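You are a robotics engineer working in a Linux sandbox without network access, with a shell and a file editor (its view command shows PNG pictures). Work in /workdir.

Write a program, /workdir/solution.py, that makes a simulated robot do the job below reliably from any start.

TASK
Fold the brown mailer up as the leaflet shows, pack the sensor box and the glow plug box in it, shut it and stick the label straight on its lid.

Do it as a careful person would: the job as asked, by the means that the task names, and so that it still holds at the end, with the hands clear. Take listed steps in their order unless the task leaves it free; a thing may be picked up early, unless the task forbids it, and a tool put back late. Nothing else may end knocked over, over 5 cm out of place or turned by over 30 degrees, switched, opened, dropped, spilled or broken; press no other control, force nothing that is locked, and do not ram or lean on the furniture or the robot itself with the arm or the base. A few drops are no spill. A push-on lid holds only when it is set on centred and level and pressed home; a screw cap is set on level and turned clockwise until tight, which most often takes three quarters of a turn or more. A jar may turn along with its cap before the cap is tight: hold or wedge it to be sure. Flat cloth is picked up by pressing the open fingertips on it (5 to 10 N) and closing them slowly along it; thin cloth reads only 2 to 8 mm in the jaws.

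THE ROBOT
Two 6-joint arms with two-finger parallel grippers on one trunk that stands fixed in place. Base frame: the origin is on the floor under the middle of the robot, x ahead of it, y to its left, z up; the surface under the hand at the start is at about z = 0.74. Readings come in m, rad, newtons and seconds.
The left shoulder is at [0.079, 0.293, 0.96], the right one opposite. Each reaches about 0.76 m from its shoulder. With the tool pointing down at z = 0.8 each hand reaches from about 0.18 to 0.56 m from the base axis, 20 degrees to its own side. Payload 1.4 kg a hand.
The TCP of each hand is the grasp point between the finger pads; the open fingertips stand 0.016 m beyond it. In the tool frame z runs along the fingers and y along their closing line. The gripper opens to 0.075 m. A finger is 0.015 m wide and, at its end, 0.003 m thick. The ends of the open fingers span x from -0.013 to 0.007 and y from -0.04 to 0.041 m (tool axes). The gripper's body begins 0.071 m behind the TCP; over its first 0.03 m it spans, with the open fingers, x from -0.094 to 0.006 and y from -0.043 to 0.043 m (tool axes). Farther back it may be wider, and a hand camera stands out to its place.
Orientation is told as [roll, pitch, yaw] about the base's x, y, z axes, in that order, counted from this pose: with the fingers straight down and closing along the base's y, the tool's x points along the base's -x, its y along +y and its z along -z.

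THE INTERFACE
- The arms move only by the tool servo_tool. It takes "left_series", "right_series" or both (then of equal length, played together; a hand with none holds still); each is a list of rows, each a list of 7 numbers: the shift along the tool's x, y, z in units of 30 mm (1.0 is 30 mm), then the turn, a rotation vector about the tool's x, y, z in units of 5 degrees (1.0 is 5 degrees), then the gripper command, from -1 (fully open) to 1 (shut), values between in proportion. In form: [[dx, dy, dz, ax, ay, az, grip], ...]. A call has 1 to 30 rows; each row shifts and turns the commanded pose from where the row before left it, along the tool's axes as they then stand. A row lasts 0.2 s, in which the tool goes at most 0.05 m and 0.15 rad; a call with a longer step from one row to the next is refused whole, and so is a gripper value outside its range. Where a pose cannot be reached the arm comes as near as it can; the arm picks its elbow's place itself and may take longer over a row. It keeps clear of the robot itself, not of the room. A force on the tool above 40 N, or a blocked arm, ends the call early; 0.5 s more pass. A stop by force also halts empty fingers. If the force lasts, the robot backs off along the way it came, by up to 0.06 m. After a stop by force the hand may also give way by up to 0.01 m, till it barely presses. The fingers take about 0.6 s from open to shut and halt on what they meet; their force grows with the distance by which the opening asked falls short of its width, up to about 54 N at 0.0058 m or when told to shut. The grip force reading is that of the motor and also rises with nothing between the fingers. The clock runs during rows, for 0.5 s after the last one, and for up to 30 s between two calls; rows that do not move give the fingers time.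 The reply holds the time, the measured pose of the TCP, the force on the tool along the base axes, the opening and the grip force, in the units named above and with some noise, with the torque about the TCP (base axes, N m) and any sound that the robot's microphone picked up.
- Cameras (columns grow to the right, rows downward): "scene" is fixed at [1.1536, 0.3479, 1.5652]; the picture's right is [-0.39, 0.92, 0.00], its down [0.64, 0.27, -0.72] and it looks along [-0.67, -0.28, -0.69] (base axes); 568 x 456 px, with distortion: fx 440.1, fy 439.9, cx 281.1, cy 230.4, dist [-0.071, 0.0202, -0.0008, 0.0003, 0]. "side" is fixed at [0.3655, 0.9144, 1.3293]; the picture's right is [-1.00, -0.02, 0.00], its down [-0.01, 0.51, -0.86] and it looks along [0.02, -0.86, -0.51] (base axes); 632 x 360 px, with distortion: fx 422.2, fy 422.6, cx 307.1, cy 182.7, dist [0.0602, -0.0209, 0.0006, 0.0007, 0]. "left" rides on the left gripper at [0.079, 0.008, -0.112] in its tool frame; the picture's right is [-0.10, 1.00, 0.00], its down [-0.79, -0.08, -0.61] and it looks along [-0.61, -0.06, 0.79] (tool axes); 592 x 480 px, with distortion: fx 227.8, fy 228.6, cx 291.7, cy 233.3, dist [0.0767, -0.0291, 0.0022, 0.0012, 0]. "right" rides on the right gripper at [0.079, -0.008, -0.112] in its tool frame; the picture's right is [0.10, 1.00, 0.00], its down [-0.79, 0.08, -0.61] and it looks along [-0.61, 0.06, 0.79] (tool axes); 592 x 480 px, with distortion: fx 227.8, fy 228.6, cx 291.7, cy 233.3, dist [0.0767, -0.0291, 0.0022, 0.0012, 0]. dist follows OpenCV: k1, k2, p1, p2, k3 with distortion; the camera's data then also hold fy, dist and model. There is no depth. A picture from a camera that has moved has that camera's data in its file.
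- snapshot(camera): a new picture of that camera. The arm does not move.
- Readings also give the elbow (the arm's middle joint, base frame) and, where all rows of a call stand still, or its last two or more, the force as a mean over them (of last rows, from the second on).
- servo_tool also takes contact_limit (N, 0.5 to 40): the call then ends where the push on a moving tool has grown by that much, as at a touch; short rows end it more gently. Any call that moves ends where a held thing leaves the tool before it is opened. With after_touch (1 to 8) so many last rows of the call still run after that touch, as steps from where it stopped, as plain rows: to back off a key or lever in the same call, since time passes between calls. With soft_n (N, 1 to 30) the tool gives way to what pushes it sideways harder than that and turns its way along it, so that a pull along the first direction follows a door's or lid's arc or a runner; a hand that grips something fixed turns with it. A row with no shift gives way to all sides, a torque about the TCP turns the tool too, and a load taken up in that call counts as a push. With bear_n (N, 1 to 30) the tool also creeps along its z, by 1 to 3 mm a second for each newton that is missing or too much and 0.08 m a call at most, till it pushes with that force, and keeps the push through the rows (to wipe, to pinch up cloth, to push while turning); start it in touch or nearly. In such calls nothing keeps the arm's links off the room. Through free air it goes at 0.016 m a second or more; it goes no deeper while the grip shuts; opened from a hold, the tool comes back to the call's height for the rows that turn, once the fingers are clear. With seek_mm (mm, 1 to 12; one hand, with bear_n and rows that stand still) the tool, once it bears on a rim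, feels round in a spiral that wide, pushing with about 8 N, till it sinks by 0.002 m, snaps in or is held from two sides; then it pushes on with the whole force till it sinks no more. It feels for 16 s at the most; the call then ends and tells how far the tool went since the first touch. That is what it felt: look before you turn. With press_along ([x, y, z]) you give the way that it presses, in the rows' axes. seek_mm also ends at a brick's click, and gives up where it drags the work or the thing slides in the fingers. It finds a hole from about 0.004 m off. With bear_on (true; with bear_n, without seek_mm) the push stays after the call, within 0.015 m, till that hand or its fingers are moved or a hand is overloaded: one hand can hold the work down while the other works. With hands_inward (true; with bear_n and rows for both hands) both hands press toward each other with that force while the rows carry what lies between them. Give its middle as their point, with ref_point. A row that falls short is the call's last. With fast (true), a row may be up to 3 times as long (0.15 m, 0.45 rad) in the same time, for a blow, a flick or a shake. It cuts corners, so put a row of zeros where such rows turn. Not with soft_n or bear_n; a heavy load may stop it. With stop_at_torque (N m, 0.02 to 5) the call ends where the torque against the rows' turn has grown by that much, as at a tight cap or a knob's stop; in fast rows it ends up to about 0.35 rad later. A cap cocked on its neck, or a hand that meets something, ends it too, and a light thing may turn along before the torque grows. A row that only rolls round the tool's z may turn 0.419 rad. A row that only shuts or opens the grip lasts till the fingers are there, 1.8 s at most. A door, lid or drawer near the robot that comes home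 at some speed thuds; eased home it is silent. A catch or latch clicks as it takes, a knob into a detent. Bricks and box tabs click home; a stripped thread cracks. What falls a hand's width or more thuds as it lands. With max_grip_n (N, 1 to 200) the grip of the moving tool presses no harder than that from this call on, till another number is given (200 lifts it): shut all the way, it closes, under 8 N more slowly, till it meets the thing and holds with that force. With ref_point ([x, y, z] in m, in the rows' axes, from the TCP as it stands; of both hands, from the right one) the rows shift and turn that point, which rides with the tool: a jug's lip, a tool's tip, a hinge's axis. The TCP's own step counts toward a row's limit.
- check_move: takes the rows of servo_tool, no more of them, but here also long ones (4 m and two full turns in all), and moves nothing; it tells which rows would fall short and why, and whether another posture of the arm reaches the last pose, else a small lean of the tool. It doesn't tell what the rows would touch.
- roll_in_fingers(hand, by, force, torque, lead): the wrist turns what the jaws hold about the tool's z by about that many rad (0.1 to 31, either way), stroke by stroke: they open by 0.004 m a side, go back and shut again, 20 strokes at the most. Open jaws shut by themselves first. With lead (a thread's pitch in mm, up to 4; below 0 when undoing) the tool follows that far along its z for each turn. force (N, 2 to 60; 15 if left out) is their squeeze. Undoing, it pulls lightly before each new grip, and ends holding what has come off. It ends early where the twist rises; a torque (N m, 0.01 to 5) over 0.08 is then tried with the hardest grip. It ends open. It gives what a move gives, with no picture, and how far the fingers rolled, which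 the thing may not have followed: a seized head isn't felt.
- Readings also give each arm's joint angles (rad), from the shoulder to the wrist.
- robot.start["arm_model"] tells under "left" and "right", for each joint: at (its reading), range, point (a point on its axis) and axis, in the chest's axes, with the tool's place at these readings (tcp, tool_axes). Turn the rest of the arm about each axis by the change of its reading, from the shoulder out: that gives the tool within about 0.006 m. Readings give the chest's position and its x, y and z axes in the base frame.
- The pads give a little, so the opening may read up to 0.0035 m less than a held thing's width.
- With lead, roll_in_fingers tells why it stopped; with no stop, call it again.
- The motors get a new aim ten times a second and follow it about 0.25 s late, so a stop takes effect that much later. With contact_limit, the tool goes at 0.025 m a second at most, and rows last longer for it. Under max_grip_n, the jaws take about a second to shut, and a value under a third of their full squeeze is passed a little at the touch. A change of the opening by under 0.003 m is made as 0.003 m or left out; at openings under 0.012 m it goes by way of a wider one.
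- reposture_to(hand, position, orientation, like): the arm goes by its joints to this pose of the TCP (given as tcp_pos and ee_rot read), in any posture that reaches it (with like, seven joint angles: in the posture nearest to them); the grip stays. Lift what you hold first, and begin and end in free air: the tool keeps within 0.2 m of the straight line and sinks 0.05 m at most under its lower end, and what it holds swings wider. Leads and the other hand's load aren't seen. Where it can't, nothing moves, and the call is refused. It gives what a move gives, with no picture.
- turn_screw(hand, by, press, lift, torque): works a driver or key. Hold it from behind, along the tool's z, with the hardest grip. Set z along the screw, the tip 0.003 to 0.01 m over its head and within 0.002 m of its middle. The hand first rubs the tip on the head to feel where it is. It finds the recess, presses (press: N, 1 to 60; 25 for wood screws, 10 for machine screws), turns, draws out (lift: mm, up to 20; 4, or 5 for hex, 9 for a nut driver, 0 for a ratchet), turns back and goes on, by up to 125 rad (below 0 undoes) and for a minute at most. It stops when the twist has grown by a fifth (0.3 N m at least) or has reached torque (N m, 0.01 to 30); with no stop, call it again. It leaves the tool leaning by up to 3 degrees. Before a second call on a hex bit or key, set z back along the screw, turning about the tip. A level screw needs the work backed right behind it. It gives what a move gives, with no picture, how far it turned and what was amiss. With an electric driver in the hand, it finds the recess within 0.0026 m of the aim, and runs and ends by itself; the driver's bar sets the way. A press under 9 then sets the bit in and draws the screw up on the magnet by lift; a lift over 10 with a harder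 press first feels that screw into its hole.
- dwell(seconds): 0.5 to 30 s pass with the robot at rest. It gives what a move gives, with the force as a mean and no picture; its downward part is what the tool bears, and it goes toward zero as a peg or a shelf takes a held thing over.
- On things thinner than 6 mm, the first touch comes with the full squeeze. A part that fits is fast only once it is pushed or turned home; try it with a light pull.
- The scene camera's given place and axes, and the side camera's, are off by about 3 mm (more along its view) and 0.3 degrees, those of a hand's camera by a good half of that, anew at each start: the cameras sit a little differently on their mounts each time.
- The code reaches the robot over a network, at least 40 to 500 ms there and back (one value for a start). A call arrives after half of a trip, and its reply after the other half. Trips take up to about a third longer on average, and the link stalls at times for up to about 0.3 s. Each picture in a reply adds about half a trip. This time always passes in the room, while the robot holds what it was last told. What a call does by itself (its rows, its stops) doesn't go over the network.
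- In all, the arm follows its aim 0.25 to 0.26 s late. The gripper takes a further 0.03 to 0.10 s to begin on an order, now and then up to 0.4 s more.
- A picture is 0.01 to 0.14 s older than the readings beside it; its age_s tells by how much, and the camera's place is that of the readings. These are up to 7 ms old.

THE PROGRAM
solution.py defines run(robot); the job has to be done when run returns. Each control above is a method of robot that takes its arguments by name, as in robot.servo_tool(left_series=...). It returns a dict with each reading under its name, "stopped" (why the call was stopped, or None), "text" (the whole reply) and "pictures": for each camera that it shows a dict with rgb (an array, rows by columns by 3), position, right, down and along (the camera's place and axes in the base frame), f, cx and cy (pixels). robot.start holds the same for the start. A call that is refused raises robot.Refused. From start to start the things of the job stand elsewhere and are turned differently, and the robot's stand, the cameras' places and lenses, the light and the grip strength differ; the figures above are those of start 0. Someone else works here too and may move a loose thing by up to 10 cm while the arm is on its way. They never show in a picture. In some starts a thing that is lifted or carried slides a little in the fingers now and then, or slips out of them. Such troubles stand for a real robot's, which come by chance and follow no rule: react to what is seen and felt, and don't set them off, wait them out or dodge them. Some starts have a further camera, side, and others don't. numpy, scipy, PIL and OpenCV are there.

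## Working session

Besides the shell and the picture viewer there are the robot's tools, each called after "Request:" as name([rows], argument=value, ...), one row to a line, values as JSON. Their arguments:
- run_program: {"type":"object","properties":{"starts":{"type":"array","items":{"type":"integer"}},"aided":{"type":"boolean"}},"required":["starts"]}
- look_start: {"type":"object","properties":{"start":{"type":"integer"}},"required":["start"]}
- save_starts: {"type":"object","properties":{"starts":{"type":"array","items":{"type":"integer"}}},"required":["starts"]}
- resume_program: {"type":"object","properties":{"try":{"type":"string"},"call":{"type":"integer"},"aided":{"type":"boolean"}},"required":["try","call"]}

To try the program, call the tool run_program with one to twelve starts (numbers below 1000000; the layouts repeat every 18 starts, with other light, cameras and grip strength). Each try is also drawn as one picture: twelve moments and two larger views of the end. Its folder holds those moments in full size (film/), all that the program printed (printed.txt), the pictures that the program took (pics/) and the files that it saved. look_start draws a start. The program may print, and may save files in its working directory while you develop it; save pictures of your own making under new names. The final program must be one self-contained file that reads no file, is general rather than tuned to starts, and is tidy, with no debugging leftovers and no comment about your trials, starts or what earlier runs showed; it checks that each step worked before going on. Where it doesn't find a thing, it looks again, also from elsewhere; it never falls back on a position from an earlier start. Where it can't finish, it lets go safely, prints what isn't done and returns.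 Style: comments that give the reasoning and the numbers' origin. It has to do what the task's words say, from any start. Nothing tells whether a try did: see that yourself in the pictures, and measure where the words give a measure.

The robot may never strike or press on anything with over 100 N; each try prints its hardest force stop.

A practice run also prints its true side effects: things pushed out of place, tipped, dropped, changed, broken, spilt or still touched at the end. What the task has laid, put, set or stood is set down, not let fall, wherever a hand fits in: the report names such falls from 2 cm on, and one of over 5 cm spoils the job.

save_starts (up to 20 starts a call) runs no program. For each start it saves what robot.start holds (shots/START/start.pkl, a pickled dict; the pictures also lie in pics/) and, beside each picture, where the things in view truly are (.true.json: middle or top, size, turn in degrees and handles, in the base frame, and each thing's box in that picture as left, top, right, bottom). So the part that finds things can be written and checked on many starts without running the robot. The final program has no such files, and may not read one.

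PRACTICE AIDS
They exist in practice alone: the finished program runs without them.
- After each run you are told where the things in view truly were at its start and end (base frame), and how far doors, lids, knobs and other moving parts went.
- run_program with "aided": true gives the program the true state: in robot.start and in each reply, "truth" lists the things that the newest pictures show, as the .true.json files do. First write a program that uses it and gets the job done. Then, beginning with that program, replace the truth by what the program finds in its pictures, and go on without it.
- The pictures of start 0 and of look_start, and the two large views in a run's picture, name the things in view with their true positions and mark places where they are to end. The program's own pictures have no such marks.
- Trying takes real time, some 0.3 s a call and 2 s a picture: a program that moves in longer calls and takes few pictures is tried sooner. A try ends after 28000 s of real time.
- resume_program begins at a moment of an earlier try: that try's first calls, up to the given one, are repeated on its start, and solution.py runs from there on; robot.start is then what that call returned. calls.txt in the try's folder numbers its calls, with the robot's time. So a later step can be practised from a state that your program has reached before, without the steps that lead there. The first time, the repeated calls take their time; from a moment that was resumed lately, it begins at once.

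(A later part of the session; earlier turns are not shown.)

```bash
cd /workdir && cat src/40_vision.py; cat dev/lib.py dev/show.py dev/gaze.py dev/rel.py
```

```text
# ------------------------------------------------------------------ pictures

class View:
    """One picture, its lens, and the camera's pose (read at first, then corrected)."""

    def __init__(self, camera, picture, joints):
        self.camera, self.joints = camera, joints
        self.rgb = np.asarray(picture["rgb"])
        self.height, self.width = self.rgb.shape[:2]
        self.focal = np.array([picture["f"], picture.get("fy", picture["f"])])
        self.centre = np.array([picture["cx"], picture["cy"]])
        self.dist = np.array(picture.get("dist", np.zeros(5)), float)
        axes = np.array([picture[k] for k in ("right", "down", "along")], float).T
        self.read = pose(picture["position"], Rotation.from_matrix(axes).as_matrix())
        self.pose = self.read
        self.jitter = np.zeros(6)
        # Logarithms turn the light's strength and a camera's colour cast into plain offsets.
        logs = np.log(self.rgb.astype(np.float32) + 6)
        self.warmth = cv2.GaussianBlur(logs[..., 0] - logs[..., 2], (0, 0), 0.7)
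        self.light = cv2.GaussianBlur(logs.mean(-1), (0, 0), 0.6)

    @property
    def eye(self):
        return self.pose[:3, 3]

    def project(self, P):
        """Pixels of base-frame points; those far outside the view land far outside the picture."""
        c = (np.asarray(P, float) - self.eye) @ self.pose[:3, :3]
        xy = c[..., :2] / np.maximum(c[..., 2:], 1e-3)
        x, y = xy[..., 0], xy[..., 1]
        r2 = x * x + y * y
        near = np.minimum(r2, 3.0)      # the distortion polynomial holds only inside the picture
        k1, k2, p1, p2, k3 = self.dist
        radial = 1 + near * (k1 + near * (k2 + near * k3))
        fade = near / np.maximum(r2, 1e-12)
        u = x * radial + fade * (2 * p1 * x * y + p2 * (r2 + 2 * x * x))
        v = y * radial + fade * (2 * p2 * x * y + p1 * (r2 + 2 * y * y))
        return np.clip(np.stack([u, v], -1) * self.focal + self.centre, -2e4, 2e4)

    def rays(self, uv):
        """Base-frame directions through pixels."""
        K = np.array([[self.focal[0], 0, self.centre[0]], [0, self.focal[1], self.centre[1]], [0, 0, 1]])
        xy = cv2.undistortPoints(np.asarray(uv, float).reshape(-1, 1, 2), K, self.dist)[:, 0]
        return unit(np.c_[xy, np.ones(len(xy))] @ self.pose[:3, :3].T)

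    def on_level(self, uv, z):
        """Where the rays through pixels meet the level z."""
        d = self.rays(uv)
        return self.eye + d * ((z - self.eye[2]) / np.minimum(d[:, 2], -1e-6))[:, None]

    def holds(self, uv, border=3):
        return ((uv[..., 0] > border) & (uv[..., 0] < self.width - 1 - border)
                & (uv[..., 1] > border) & (uv[..., 1] < self.height - 1 - border))

    @staticmethod
    def sample(image, uv, order=1):
        return map_coordinates(image, [uv[..., 1], uv[..., 0]], order=order, mode="nearest")

    def fill(self, mask, P, value=1):
        cv2.fillPoly(mask, [np.round(self.project(P) * 8).astype(np.int32)], value, shift=3)


def hidden_by_panels(poses, eye, P, owner):
    """Which of the points P lie behind a panel other than their own."""
    hidden = np.zeros(len(P), bool)
    for k, name in enumerate(NAMES):
        back = inverse(poses[name])
        e, p = apply(back, eye), apply(back, P)
        rise = p[:, 2] - e[2]
        t = (CARD / 2 - e[2]) / np.where(np.abs(rise) < 1e-9, 1e-9, rise)
        ahead = (owner != k) & (t > 0) & ((1 - t) * np.linalg.norm(p - e, axis=1) > 0.004)
        hit = (e + t[:, None] * (p - e))[:, :2]
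        a = PANELS[name][3]
        b = np.roll(a, -1, 0)
        spans = (a[:, 1] > hit[:, 1:]) != (b[:, 1] > hit[:, 1:])
        cross = a[:, 0] + (hit[:, 1:] - a[:, 1]) * (b[:, 0] - a[:, 0]) / np.where(b[:, 1] == a[:, 1], 1, b[:, 1] - a[:, 1])
        hidden |= ahead & ((spans & (hit[:, :1] < cross)).sum(1) % 2 == 1)
    return hidden


def mailer_mask(view, poses):
    mask = np.zeros((view.height, view.width), np.uint8)
    for name in NAMES:
        for z in (0, CARD):
            view.fill(mask, apply(poses[name], np.c_[OUTLINES[name], np.full(len(OUTLINES[name]), z)]))
    return cv2.morphologyEx(mask, cv2.MORPH_CLOSE, np.ones((3, 3), np.uint8))


def silhouette(view, poses):
    """Points of the model that lie on its outline in this picture, with their outward pixel directions."""
    frames = np.array([poses[name] for name in NAMES])[RIM_OWNER]
    P = np.einsum("nij,nj->ni", frames[:, :3, :3], RIM_PLACE) + frames[:, :3, 3]
    N = np.einsum("nij,nj->ni", frames[:, :3, :3], RIM_NORMAL)
    up = frames[:, :3, 2]
    uv = view.project(P)
    along = view.project(P + 1e-4 * np.cross(up, N)) - uv
    n = unit(np.c_[along[:, 1], -along[:, 0]])
    n *= np.sign(((view.project(P + 1e-4 * N) - uv) * n).sum(1))[:, None]
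    # Of the card's two faces, the one that stands farther out draws the outline.
    P = P + up * (CARD / 2) * np.sign(((view.project(P + 1e-4 * up) - uv) * n).sum(1))[:, None]
    uv = view.project(P)
    mask = mailer_mask(view, poses)
    free = view.holds(uv, 5)
    for d in (2.0, 4.0):
        free &= view.sample(mask, uv + d * n, 0) == 0
    return P[free], n[free], RIM_OWNER[free]


def find_edges(view, P, n, reach, blocked):
    """Pixel offsets along n to where brown card ends, and which of them were found."""
    steps = np.arange(-reach - 3, reach + 3.01, 0.5)
    line = view.project(P)[:, None] + steps[None, :, None] * n[:, None]
    warmth, light = view.sample(view.warmth, line), view.sample(view.light, line)
    usable = view.holds(line, 1) & (view.sample(blocked, line, 0) == 0)
    # Card is about 0.45 warmer than the table; the dark gripper and the shadowed floor give no edge.
    drop = (warmth[:, :-6] - warmth[:, 6:]) * usable[:, :-6] * usable[:, 6:]
    drop *= (light[:, 6:] > np.log(55)) & (light[:, :-6] > np.log(28))
    steps = steps[3:-3]
    best = np.clip(np.argmax(drop * (1 - 0.35 * np.abs(steps) / reach), 1), 3, len(steps) - 4)
    rows, window = np.arange(len(P))[:, None], best[:, None] + np.arange(-3, 4)
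    peak = drop[rows[:, 0], best]
    weight = np.maximum(drop[rows, window] - 0.5 * peak[:, None], 1e-6)
    seen = usable[:, len(usable[0]) // 2] if len(P) else np.zeros(0, bool)
    return (weight * steps[window]).sum(1) / weight.sum(1), peak > 0.17, seen


ANCESTRY = np.zeros((len(NAMES), len(CREASES)), bool)
for _k, _name in enumerate(NAMES):
    while _name != "floor":
        ANCESTRY[_k, CREASES.index(_name)] = True
        _name = PANELS[_name][0]


def twist_pose(T, twist):
    """T shifted by twist[:3] and turned in place by twist[3:]."""
    return pose(T[:3, 3] + twist[:3], turn(twist[3:]) @ T[:3, :3])


class Tracker:
    """One Kalman filter for the mailer, both arms' errors and the fixed cameras' errors.

    The mailer's outline is known, so each picture of it both finds the mailer and
    calibrates the camera that took it, and with a hand camera the arm.
    """

    def __init__(self, chains):
        self.chains = chains
        spreads = {"mailer": np.r_[0.1, 0.1, 1.0, np.full(len(CREASES), 1e-3)]}
        spreads.update({hand: ARM_SPREAD for hand in HANDS})
        spreads.update({camera: np.r_[[0.004] * 3, [rad(0.3)] * 3] for camera in ("scene", "side")})
        ends = np.cumsum([len(s) for s in spreads.values()])
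        self.part = {key: slice(end - len(s), end) for (key, s), end in zip(spreads.items(), ends)}
        self.x = np.zeros(ends[-1])
        self.cov = np.diag(np.concatenate(list(spreads.values())) ** 2)

    def __getitem__(self, key):
        return self.x[self.part[key]]

    @property
    def frame(self):
        return frame_at(self.x[:3])

    def angle(self, crease):
        return deg(self.x[3 + CREASES.index(crease)])

    def doubt(self, crease):
        i = 3 + CREASES.index(crease)
        return deg(np.sqrt(self.cov[i, i]))

    def _forget(self, i, value, spread):
        self.x[i] = value
        self.cov[i, :] = self.cov[:, i] = 0
        self.cov[i, i] = spread ** 2

    def expect(self, crease, angle, spread):
        """Start afresh on a crease that has been worked on (degrees)."""
        self._forget(3 + CREASES.index(crease), rad(angle), rad(spread))

    def expect_place(self, place, spread, turn_spread):
        for i, s in enumerate((spread, spread, turn_spread)):
            self._forget(i, place[i], s)

    def loosen(self, spread, turn_spread):
        """The mailer may have slid by about this much."""
        self.cov[:3, :3] += np.diag([spread, spread, turn_spread]) ** 2

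    def camera_pose(self, view, error=None):
        error = self[view.camera] if error is None else error
        if view.camera not in HANDS:
            return twist_pose(view.read, error)
        chain, q = self.chains[view.camera], view.joints[view.camera]
        seat = inverse(chain.tip(q)) @ view.read
        return chain.tip(q, error) @ twist_pose(seat, np.r_[error[19:22], error[16:19]])

    def place(self, view):
        view.pose = twist_pose(self.camera_pose(view), view.jitter)

    def _camera_slope(self, view):
        """How the camera's pose changes with each of its error terms."""
        error = self[view.camera]
        T = self.camera_pose(view)
        moved = [self.camera_pose(view, error + 1e-5 * e) for e in np.eye(len(error))]
        return np.array([np.r_[M[:3, 3] - T[:3, 3], turn_of(M[:3, :3] @ T[:3, :3].T)] for M in moved]).T / 1e-5

    def robot_mask(self, view):
        """Pixels that the arms may cover, drawn as rows of discs along their links."""
        mask = np.zeros((view.height, view.width), np.uint8)
        for hand in HANDS:
            if hand == view.camera:
                continue
            chain, q = self.chains[hand], view.joints[hand]
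            points, T = chain.links(q)[1], chain.tip(q, self[hand])
            wrist, palm = apply(T, [-0.044, 0, -0.17]), apply(T, [-0.044, 0, -0.10])
            rods = [(points[0], points[2], 0.055), (points[2], points[3], 0.055), (points[3], points[4], 0.05),
                    (points[4], wrist, 0.045), (wrist, palm, 0.045)]
            for a, b, radius in rods:
                P = np.linspace(a, b, 12)
                depth = (P - view.eye) @ view.pose[:3, 2]
                for uv, d in zip(view.project(P), depth):
                    if d > 0.05 and view.holds(uv, -150):
                        cv2.circle(mask, tuple(uv.astype(int)), int(view.focal[0] * radius / d), 1, -1)
        return mask

    def _slopes(self, view, poses, P, n, owner):
        """Change of each point's pixel along n with the mailer's state and with the camera's pose."""
        uv = view.project(P)
        g = np.stack([((view.project(P + 1e-5 * e) - uv) * n).sum(1) for e in (X, Y, Z)], 1) / 1e-5
        moment = np.cross(P, g)
        columns = [g[:, 0], g[:, 1], (moment - np.cross(poses["floor"][:3, 3], g))[:, 2]]
        for i, name in enumerate(CREASES):
            point, axis = apply(poses[name], PANELS[name][1]), poses[name][:3, :3] @ PANELS[name][2]
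            columns.append((moment - np.cross(point, g)) @ axis * ANCESTRY[owner, i])
        return np.array(columns).T, -np.c_[g, moment - np.cross(view.eye, g)]

    def update(self, views, reaches=(12, 8, 5, 3, 3)):
        """Fit everything to the outline in these pictures, searching that many pixels round by round.

        Returns the share of the expected outline that was found in place.
        """
        prior, information = self.x.copy(), np.linalg.inv(self.cov)
        slope = [self._camera_slope(view) for view in views]
        blocked = []
        for view in views:
            self.place(view)
            blocked.append(self.robot_mask(view))
        # Play in the joints leaves each hand picture about 0.6 mm and 0.1 degrees off the arm's model.
        play = {True: np.r_[[0.0006] * 3, [rad(0.1)] * 3], False: np.r_[[0.0002] * 3, [rad(0.02)] * 3]}
        size, count = len(self.x), len(views)
        for reach in reaches:
            poses, found = panel_poses(self["mailer"]), []
            for view, mask in zip(views, blocked):
                self.place(view)
                P, n, owner = silhouette(view, poses)
                offset, good, seen = find_edges(view, P, n, reach, mask)
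                by_mailer, by_camera = self._slopes(view, poses, P, n, owner)
                J = np.zeros((len(P), size + 6 * count))
                J[:, self.part["mailer"]] = by_mailer
                J[:, self.part[view.camera]] = by_camera @ slope[len(found)]
                J[:, size + 6 * len(found):][:, :6] = by_camera
                found.append((J, offset, good, seen, owner))
            J, offset, good, seen, owner = (np.concatenate(part) for part in zip(*found))
            known = np.diag(np.r_[np.zeros(size), np.concatenate([play[v.camera in HANDS] for v in views]) ** -2.0])
            known[:size, :size] = information
            away = np.r_[self.x - prior, np.concatenate([view.jitter for view in views])]
            step, rest = np.zeros(len(away)), offset
            for _ in range(4):
                # Neighbouring points share their errors, so each counts as 1.2 px, not its true 0.3 px.
                weight = good / (1 + (rest / max(0.7, reach / 4)) ** 2) / max(1.2, reach / 3) ** 2
                normal = (J.T * weight) @ J + known
                step = np.linalg.solve(normal, (J.T * weight) @ offset - known @ away)
                rest = offset - J @ step
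            self.x += step[:size]
            for view, jitter in zip(views, step[size:].reshape(-1, 6)):
                view.jitter = view.jitter + jitter
        self.cov = np.linalg.inv(normal)[:size, :size]
        for view in views:
            self.place(view)
        return (good & (np.abs(rest) < 1.5)).sum() / max(1, (good | seen).sum())


def find_blank(views, tracker):
    """Rough x, y and yaw of the flat blank: its outline is slid and turned over a map of brown."""
    cell, cells = 0.005, 260
    origin = np.array([-0.15, -0.65])
    grid = np.stack(np.meshgrid(*[origin[i] + cell * np.arange(cells) for i in (0, 1)]), -1)
    level = np.dstack([grid, np.full(grid.shape[:2], TABLE + CARD)])
    votes = np.zeros(grid.shape[:2], np.float32)
    for view in views:
        tracker.place(view)
        uv = view.project(level)
        light, warmth = view.sample(view.light, uv), view.sample(view.warmth, uv)
        usable = view.holds(uv) & (view.sample(tracker.robot_mask(view), uv, 0) == 0)
        table = usable & (light > np.percentile(light[usable], 75))
        extra = warmth - np.median(warmth[table])
        votes += usable * (light > np.median(light[table]) - 1.1) * np.clip((extra - 0.22) / 0.1, -1, 1)
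    best, half = (-np.inf,), 62
    for yaw in rad(np.arange(-180, 180, 3)):
        shape = np.zeros((2 * half + 1,) * 2, np.uint8)
        for name in NAMES:
            corners = PANELS[name][3] @ turn(Z * yaw)[:2, :2].T / cell + half
            cv2.fillPoly(shape, [np.round(corners * 8).astype(np.int32)], 1, shift=3)
        pattern = 2.0 * shape - cv2.dilate(shape, np.ones((9, 9), np.uint8))
        score = cv2.matchTemplate(votes, pattern.astype(np.float32), cv2.TM_CCORR)
        row, column = np.unravel_index(np.argmax(score), score.shape)
        best = max(best, (score[row, column] / shape.sum(), *(origin + cell * (np.array([column, row]) + half)), yaw))
    return np.array(best[1:]), best[0]
import glob, pickle, sys, json, os
sys.path.insert(0,'/workdir/tmp')
for _f in sorted(glob.glob('/workdir/src/*.py')): exec(compile(open(_f).read(),_f,'exec'))
np.set_printoptions(precision=2,suppress=True,linewidth=200)
def draw(view,state,sc=1):
    im=cv2.resize(view.rgb[:,:,::-1],None,fx=sc,fy=sc,interpolation=cv2.INTER_CUBIC); poses=panel_poses(state)
    frames = np.array([poses[name] for name in NAMES])[RIM_OWNER]
    P = np.einsum("nij,nj->ni", frames[:, :3, :3], RIM_PLACE) + frames[:, :3, 3]
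    hid=hidden_by_panels(poses,view.eye,P,RIM_OWNER)
    for uv in view.project(P[~hid]): cv2.circle(im,tuple((((uv+0.5)*sc-0.5)*8).astype(int)),4,(255,0,0),-1,cv2.LINE_AA,3)
    return im
def grid(ims,cols,out='/workdir/tmp/a.png'):
    H=max(i.shape[0] for i in ims);W=max(i.shape[1] for i in ims)
    ims=[cv2.copyMakeBorder(np.ascontiguousarray(i),0,H-i.shape[0],0,W-i.shape[1],0) for i in ims]
    while len(ims)%cols: ims.append(np.zeros_like(ims[0]))
    cv2.imwrite(out,np.vstack([np.hstack(ims[i:i+cols]) for i in range(0,len(ims),cols)]))
def load(run):
    D=pickle.load(open(f'/workdir/runs/{run}/log.pkl','rb'))
    D['chains']={h:Chain(D['model'][h],np.array(D['chest'])) for h in HANDS}
    D['snaps']=[e for e in D['log'] if 'pic' in e]
    return D
def getview(D,e):
    p=dict(e['pic']); p['rgb']=cv2.imdecode(np.frombuffer(p['rgb'],np.uint8),1)
    v=View(e['kw']['camera'],p,e['q']); tr=Tracker(D['chains']); tr.x=e['x'].copy(); tr.cov=e['cov'].copy(); tr.place(v); v.widths=e['w']
    return v,tr
import sys; sys.path.insert(0,'/workdir/dev')
from lib import *
# show.py run cols size [first last] [cams]   -> crops about the mailer for fixed cameras
D=load(sys.argv[1]); cols=int(sys.argv[2]); size=int(sys.argv[3]); lo=int(sys.argv[4]) if len(sys.argv)>4 else 0; hi=int(sys.argv[5]) if len(sys.argv)>5 else 1e9
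cams=sys.argv[6].split(',') if len(sys.argv)>6 else None; span=float(sys.argv[7]) if len(sys.argv)>7 else 0.2
ims=[]
for e in D['snaps']:
    if not lo<=e['n']<=hi or (cams and cams!=['all'] and e['kw']['camera'] not in cams): continue
    v,tr=getview(D,e); im=v.rgb[:,:,::-1]
    if v.camera not in HANDS:
        c=np.r_[tr.x[:2],0.79]; uv=v.project(c); r=span*v.focal[0]/np.linalg.norm(c-v.eye); s=size/(2*r)
        im=cv2.warpAffine(im,np.array([[s,0,size/2-s*uv[0]],[0,s,size*0.4-s*uv[1]]]),(size,int(size*0.8)),flags=cv2.INTER_CUBIC)
    else: im=cv2.resize(im[::-1,::-1],(size,int(size*0.8)),interpolation=cv2.INTER_AREA)
    im=im.copy(); cv2.putText(im,f"{e['n']} {v.camera} {e['tag']}",(3,14),0,0.5,(0,0,255),2); ims.append(im)
print(len(ims)); grid(ims,cols)
import sys; sys.path.insert(0,'/workdir/dev')
from lib import *
# gaze.py run cols size first last thing halfspan(m) [cams]: upright crops about a thing
D=load(sys.argv[1]); ims=[]; T={}; W=int(sys.argv[3])
for e in D['snaps']:
    for t in e['truth'] or []: T[t['name']]=t
    if not int(sys.argv[4])<=e['n']<=int(sys.argv[5]) or len(sys.argv)>8 and e['kw']['camera'] not in sys.argv[8]: continue
    v,tr=getview(D,e); c=np.array(T[sys.argv[6]]['centre']) if sys.argv[6]!='m' else np.r_[tr.x[:2],0.81]; f=unit(c-v.eye); r=unit(np.cross(f,Z)); d=np.cross(f,r)
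    g=np.stack(np.meshgrid(np.linspace(-1,1,W),np.linspace(-.75,.75,W*3//4)),-1)*float(sys.argv[7])/np.linalg.norm(c-v.eye)
    uv=v.project(v.eye+f+g[...,:1]*r+g[...,1:]*d).astype('f4'); im=cv2.remap(v.rgb[:,:,::-1].copy(),uv[...,0],uv[...,1],cv2.INTER_CUBIC)
    cv2.putText(im,f"{e['n']} {v.camera} {e['tag']}",(3,14),0,0.5,(0,0,255),2); ims.append(im)
grid(ims,int(sys.argv[2]))
import sys; sys.path.insert(0,'/workdir/dev')
from lib import *
# rel.py run hand panel first last : both fingertips in a panel's true frame
TRUE={n:'brown mailer '+{'front':'front wall','back':'back wall','tuck':'tuck flap'}.get(n,n).replace('outer','outer wall').replace('inner','inner wall').replace('top','wall top').replace('wing','lid wing') for n in CREASES}
D=load(sys.argv[1]); h=sys.argv[2]; T={}
for e in D['snaps']:
    for t in e['truth'] or []: T[t['name']]=t
    if not int(sys.argv[4])<=e['n']<=int(sys.argv[5]): continue
    m=T['brown mailer']; x=np.r_[m['centre'][:2],rad(m['yaw']),[rad(T.get(TRUE[n],{}).get('now',0)) for n in CREASES]]
    tr=Tracker(D['chains']); tr.x=e['x']; H=D['chains'][h].tip(e['q'][h],tr[h]); P=panel_poses(x)
    tips=apply(H,np.array([[0,1,0],[0,-1,0]])*e['w'][h]/2)
    print(e['n'],e['tag'],*[(apply(inverse(P[n]),tips)*1000).round().astype(int).tolist() for n in sys.argv[3].split(',')],[round(deg(x[3+CREASES.index(n)])) for n in ('back','lid','tuck')])
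```

```bash
cd /workdir && cut -c1-220 runs/051_start0/full.txt | tail -75; cat dev/x8.py; ls runs
```

```text
  == moving the glow plug box out of the way
[43 t=66] taken -1 0  w29.2/0.0
[56 t=79] look 0.99  
  == moving the sensor box out of the way
[67 t=96] taken -1 30  w41.2/0.0
[80 t=106] look 0.98  
  == lifting the front flap's edge
  to [437.5  60. ] -20 room 1.30
[92 t=128] look 0.85 (465,36,-9)  
  to [437.5  60. ] -20 room 1.30
[106 t=150] look 0.82 (446,56,-19)  
[116 t=172] stroked  w67.2/0.0 | front=44
[122 t=176] look 0.76 front=18 
  == lifting the tuck flap's edge
[131 t=196] stroked  w62.4/0.0 | (445,56,-20) tuck=45
[137 t=200] look 0.85 (445,57,-19) tuck=19 
  == raising the back wall
[187 t=286] peak  l off[-2.6 2.1 7.7] F[3.4 -5. -8. ] w0.0/0.0 | (444,55,-19) back=143 lid=-13 LBE=-19 RW=-5
[193 t=292] look 0.74 (430,35,-20) back=80 lid=-1 LBE=-8 RBE=-8 
  == raising the front wall
[223 t=361] peak  r off[-0.2 2.3 10. ] F[-0.  7.9 -6.1] w0.0/0.0 | front=146 LFE=-26 RFE=-26 RW=-1
[229 t=366] look 0.79 front=87 LFE=-12 RFE=-12 
  == lifting the right inner flap's edge
  to [500.   0.] -70 room 1.30
[250 t=392] look 0.90 (499,-3,-70)  
[260 t=418] stroked  w29.6/65.6 | (499,-5,-70) RI=44
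[266 t=422] look 0.87 RI=18 
  == lifting the left inner flap's edge
[276 t=440] stroked  w65.2/75.2 | (498,-2,-70) LT=1 LI=43
[282 t=443] look 0.82 LT=1 LI=18 
  == folding the left front ear
[312 t=482] ear  l off[1.3 0.3 0.7] F[-1.1 -1.6 0.1] w0.0/2.4 | (497,-2,-71) front=90 LFE=145
[318 t=493] look 0.73 LFE=86 
  == folding the left back ear
[339 t=518] ear  l off[2.1 -0.  1.7] F[-0.8 -0.7 0.8] w0.0/2.4 | back=75 LFE=99 LBE=143
[345 t=529] look 0.72 LFE=86 LBE=85 
  == rolling the left wall
[357 t=545] righted  l off[0.8 1.1 6.6] F[1.3 2.2 -4.3] w2.0/2.4 | front=91 back=93 lid=-6 LBE=90 TILT 2 z 0.743
[387 t=582] rolled  l off[3.6 -1.3 0.2] F[-0.3 -0.2 -2.7] w30.4/2.4 | front=90 back=83 lid=-2 LFE=89 LBE=89 LO=89 LT=50 LI=106
[389 t=585] pinched 15.7  w9.6/2.4
   [390] !! stopped in row 3 (left hand): the held thing left the tool; the commanded pose is now the measured one
[395 t=591] test 0.8  w17.2/2.4 | (497,-2,-70) LO=90 LT=49 LI=121
[401 t=594] look 0.66 LFE=87 LBE=85 LO=64 LT=32 LI=74 
  == rolling the left wall
[414 t=609] righted  l off[22.8 15. 29.6] F[0.2 2. -4.6] w0.0/2.4 | (497,-2,-71) front=89 back=88 LBE=127 LO=70 LT=37 LI=79
[445 t=646] rolled  l off[13.2 17.2 36.3] F[ 4.7  4.3 -14.7] w30.8/2.4 | (503,-4,-73) back=84 LFE=98 LBE=92 LO=91 LT=32 LI=72
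   [447] !! stopped in row 2 (left hand): the held thing left the tool; the commanded pose is now the measured one
[448 t=652] pinched 4.8  w9.6/2.4
[453 t=658] test 2.2  w17.2/2.4 | front=88 LFE=90 LBE=90 LT=36 LI=82
[459 t=661] look 0.69 (502,-3,-72) back=83 LFE=86 LBE=85 LO=57 LT=32 LI=74 
  == rolling the left wall
[473 t=681] righted  l off[0.4 2.9 0.7] F[0.2 -0.4 -1.3] w0.0/2.4 | (502,-3,-71) front=92 back=84 LBE=73 LO=21 LT=34 LI=86 RO=1 TILT 4 z 0.745
[503 t=721] rolled  l off[19. 19.3 37.8] F[ 2.3  2.1 -15.7] w30.0/2.4 | (504,-4,-72) front=88 LFE=95 LBE=127 LO=60 LT=40 LI=78
[505 t=724] pinched 0.4  w10.4/2.4
[510 t=729] test 0.8  w17.2/2.4 | back=85 LFE=86 LBE=132 LO=63 LT=38 LI=80
[516 t=731] look 0.67 back=82 LBE=85 LO=39 LT=31 LI=71 
  == rolling the left wall
   [527] !! stopped in row 2 (left hand): the held thing left the tool; the commanded pose is now the measured one
[530 t=749] righted  w0.0/2.4 | back=75 LFE=86 LBE=94 LO=15
[560 t=788] rolled  l off[23.1 -2.6 -22.7] F[ 6.9  3.8 -13.9] w30.4/2.4 | (507,-8,-73) back=73 LFE=100 LBE=89 LO=18 LT=46 LI=117
[562 t=791] pinched 0.1  w8.8/2.4
[567 t=796] test 0.0  w16.8/2.4 | LFE=77 LBE=85 LO=14 LT=29 LI=68
[573 t=799] look 0.65  
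Traceback (most recent call last):
  File "solution.py", line 1943, in run
    try: experiment(g)
         ~~~~~~~~~~^^^
  File "solution.py", line 2003, in experiment
    g.work(stages)
    ~~~~~~^^^^^^^^
  File "solution.py", line 1858, in work
    raise Failed(f"{step.what} did not succeed")
<run_path>.Failed: rolling the left wall did not succeed

== ckpt end call 573 t=799
def roll(g,side):
    first = roll_aim(side, 245, 5, 50, 0, 10, -15)
    g.go(side, first.moved(0.04 * Z)); g.arrive(side, first)
    for k,part in enumerate(([(210, 5, 50, 0, 10,-20), (182, 22, 50, 0, 12,-20)], [(160, 55, 46, 0, 18,-15), (130, 85, 42, 10, 25,-10)], [(100, 95, 40, 50, 30,-5), (75, 98, 38, 60, 34,0)],
                 [(52, 90, 34, 62, 36,0)], [(46, 70, 22, 58, 34,0)], [(52, 52, 12, 52, 33,3)], [(60, 38, 6, 40, 32,5)], [(72, 25, 0, 28, 32,8)])):
        g.drive(side, g.placed([roll_aim(side, *p) for p in part]), tries=0)
        if k>4: g.trace("roll", 0)
def experiment(g):
    g.film=('right',); g.show=('righted',); g.park('right')
    g.hold_front('right'); g.look('left')
    for w in ('front','back'): g.fold_ear('right',w); g.look('right')
    ckpt(g,'ears'); g.right_wall('right','back'); g.look('right'); g.show=None
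    ckpt(g,'righted'); g.film=('right','side')
    roll(g,'right'); ckpt(g,'open')
    g.move('right',g.placed([roll_aim('right',77,22,0,22,32,8)]))
    for w in (0.017,0.013,0.010,0): g.grip('right',w,max_grip_n=200 if w==0 else 14); say('w',g.width('right')*1000,g.reading.get('right_finger_force')); g.trace('pinch',0)
    ckpt(g,'pinch')
    here = Aim(g.goal('right'), 0.035); g.move('right', [here, backed(here, 0.06)]); g.trace('free',0)
002_start16
003_start16
004_start16
004_start4
005_start5
006_start5
007_start5
008_start5
009_start5
010_start5
011_start5
012_start5
013_start5
014_start5
015_start5
016_start5
017_start5
018_start5
019_start5
020_start5
021_start5
022_start5
023_start1
024_start1
025_start1
026_start1
027_start1
028_start1
029_start1
030_start1
031_start1
032_start1
033_start1
034_start1
035_start1
036_start1
037_start1
038_start1
039_start1
040_start1
041_start1
042_start1
043_start1
044_start1
045_start1
046_start1
047_start1
048_start1
049_start1
050_start1
051_start0
051_start13
051_start7
```

```bash
cd /workdir && for r in 035 036 037 038 039 040 041 042 043; do echo "--- $r"; cat runs/${r}_start1/full.txt runs/${r}_start1/printed.txt 2>/dev/null | grep -E "roll|pinch|click|free|ridge|test|seat" | cut -c1-190 | awk '!s[$0]++' | head -14; done; echo; grep -nE "rolled|pinched|test|righted" runs/051_start13/full.txt | head -5 | cut -c1-200
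```

```text
--- 035
[296 t=425] roll  r off[-1.7 0.1 1.7] F[0.9 -0.4 -0.9] w51 | back=82 RFE=89 RBE=89 RO=87 RT=68 RI=51
[299 t=427] roll  r off[-1.3 1.8 0.8] F[1. -0.2 -1.4] w40 | RO=89 RT=85 RI=56
[302 t=428] roll  r off[-1.8 1.9 2.8] F[1.1 -0.4 -1.4] w23 | RT=86 RI=78
[305 t=430] roll  r off[-2.7 3.1 8.1] F[1.1 -0.4 -2.1] w17 | RFE=91 RBE=90 RO=90 RT=78 RI=90
[309 t=433] pinch  | front=86 RFE=90 RBE=90 RT=70 RI=108
[312 t=434] pinch  | RI=111
[315 t=435] pinch  | 
== ckpt pinch call 315 t=435
[318 t=437] free  | RFE=86 RBE=84 RO=65 RT=48 RI=64
--- 036
[292 t=422] roll  r off[-0.9 -3.1 -1.1] F[1.1 -1.6 -1.1] w51 | back=83 RFE=89 RBE=89 RO=87 RT=73 RI=53
[295 t=423] roll  r off[-0.1 -3.5 -2.1] F[1.3 -1.2 -1.1] w41 | RO=88 RT=86 RI=60
[298 t=424] roll  r off[-3.1 -2.9 0.9] F[1.4 -0.8 -0.9] w28 | RI=74
[302 t=427] pinch  | RFE=90 RBE=90 RO=90 RT=78 RI=90
[305 t=428] pinch  | 
[308 t=429] pinch  | 
[311 t=430] pinch  | RT=69 RI=111
== ckpt pinch call 311 t=430
[314 t=433] free  | RFE=89 RBE=87 RO=80 RT=48 RI=63
--- 037
[323 t=437] free  | RO=90 RT=67 RI=105
--- 038
[323 t=440] free  r off[6. -7. -9.2] F[ 0.  0. -12.] w35 | RO=90 RT=70 RI=103
--- 039
[336 t=453] free  | RO=90
--- 040
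    g.go(h,ridge.moved(0.03*Z)); trim=g.arrive(h,ridge.moved(0.008*Z))*[1,1,0]
    raise Blocked(f"the {hand} hand finds no free way")
<run_path>.Blocked: the right hand finds no free way
--- 041
   [347] !!  heard: click, click
[348 t=470] ridge  r off[-2.1 0.2 1.7] F[ 0.  0. -20.] w37 | RT=80 RI=99
[350 t=472] free  | back=88 RT=84 RI=96
--- 042
[432 t=569] rolled  l off[1.3 -1.7 -0.9] F[-0.9 -1.  0.4] w30 r off[0.1 -3. -4.1] F[ 0.  0. -25.] w9 | LFE=89 LBE=89 LO=89 LT=82 LI=80
== ckpt rolled2 call 432 t=569
[439 t=575] pinched  l off[-0.2 -0.1 -2. ] F[-1.4 -0.9 2.8] w9 r off[-0. -3. -4.1] F[ 0.  0. -25.] w9 | LO=90 LT=69 LI=111
--- 043
[435 t=571] pinched 46.4  w16.9/8.6 | (464,1,-77) front=88 back=88 lid=-14 tuck=20 LFE=90 LBE=90 LO=90 LT=79 LI=89 RFE=90 RBE=90 RW=-1 RO=90 RT=84 RI=97
[437 t=573] test 3.5  w17.7/8.6
[441 t=578] pinched 6.0  w9.4/8.6 | (465,1,-76) LT=76 LI=104
   [442] !!  heard: click, click
[446 t=582] test 0.1  w17.4/8.6
[449 t=584] free  w32.2/8.6 | (465,1,-77) front=89 LO=90 LT=80
[454 t=591] ridge  l off[-1.1 -1.1 0.3] F[ 0.  0. -22.] w35.1/8.6 | LT=81 LI=98
[466 t=609] ridge  r off[0.3 -5.5 0.6] F[ 0.  0. -22.] w35.4/36.4 | back=89 lid=-15 RT=82

45:[372 t=530] righted  l off[1. 1.2 3.7] F[-0.2 1.5 -2. ] w1.9/2.5 | (485,34,-71) front=91 back=93 lid=-5 LBE=91 TILT 1 z 0.742
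46:[403 t=565] rolled  l off[3.2 -2.  0.1] F[-0.8 0.1 -1.4] w30.4/2.5 | front=90 back=83 lid=-4 LFE=90 LBE=89 LO=90 LT=29 LI=126
49:[407 t=572] pinched 49.5  w8.1/2.5
50:[410 t=574] test 0.4  w17.4/2.5 | (486,35,-70) front=89 LT=46 LI=123
55:[432 t=593] righted  w0.0/2.5 | (489,39,-71) back=78 LFE=84 LBE=97 LO=12 LT=28 LI=72 RO=1
```

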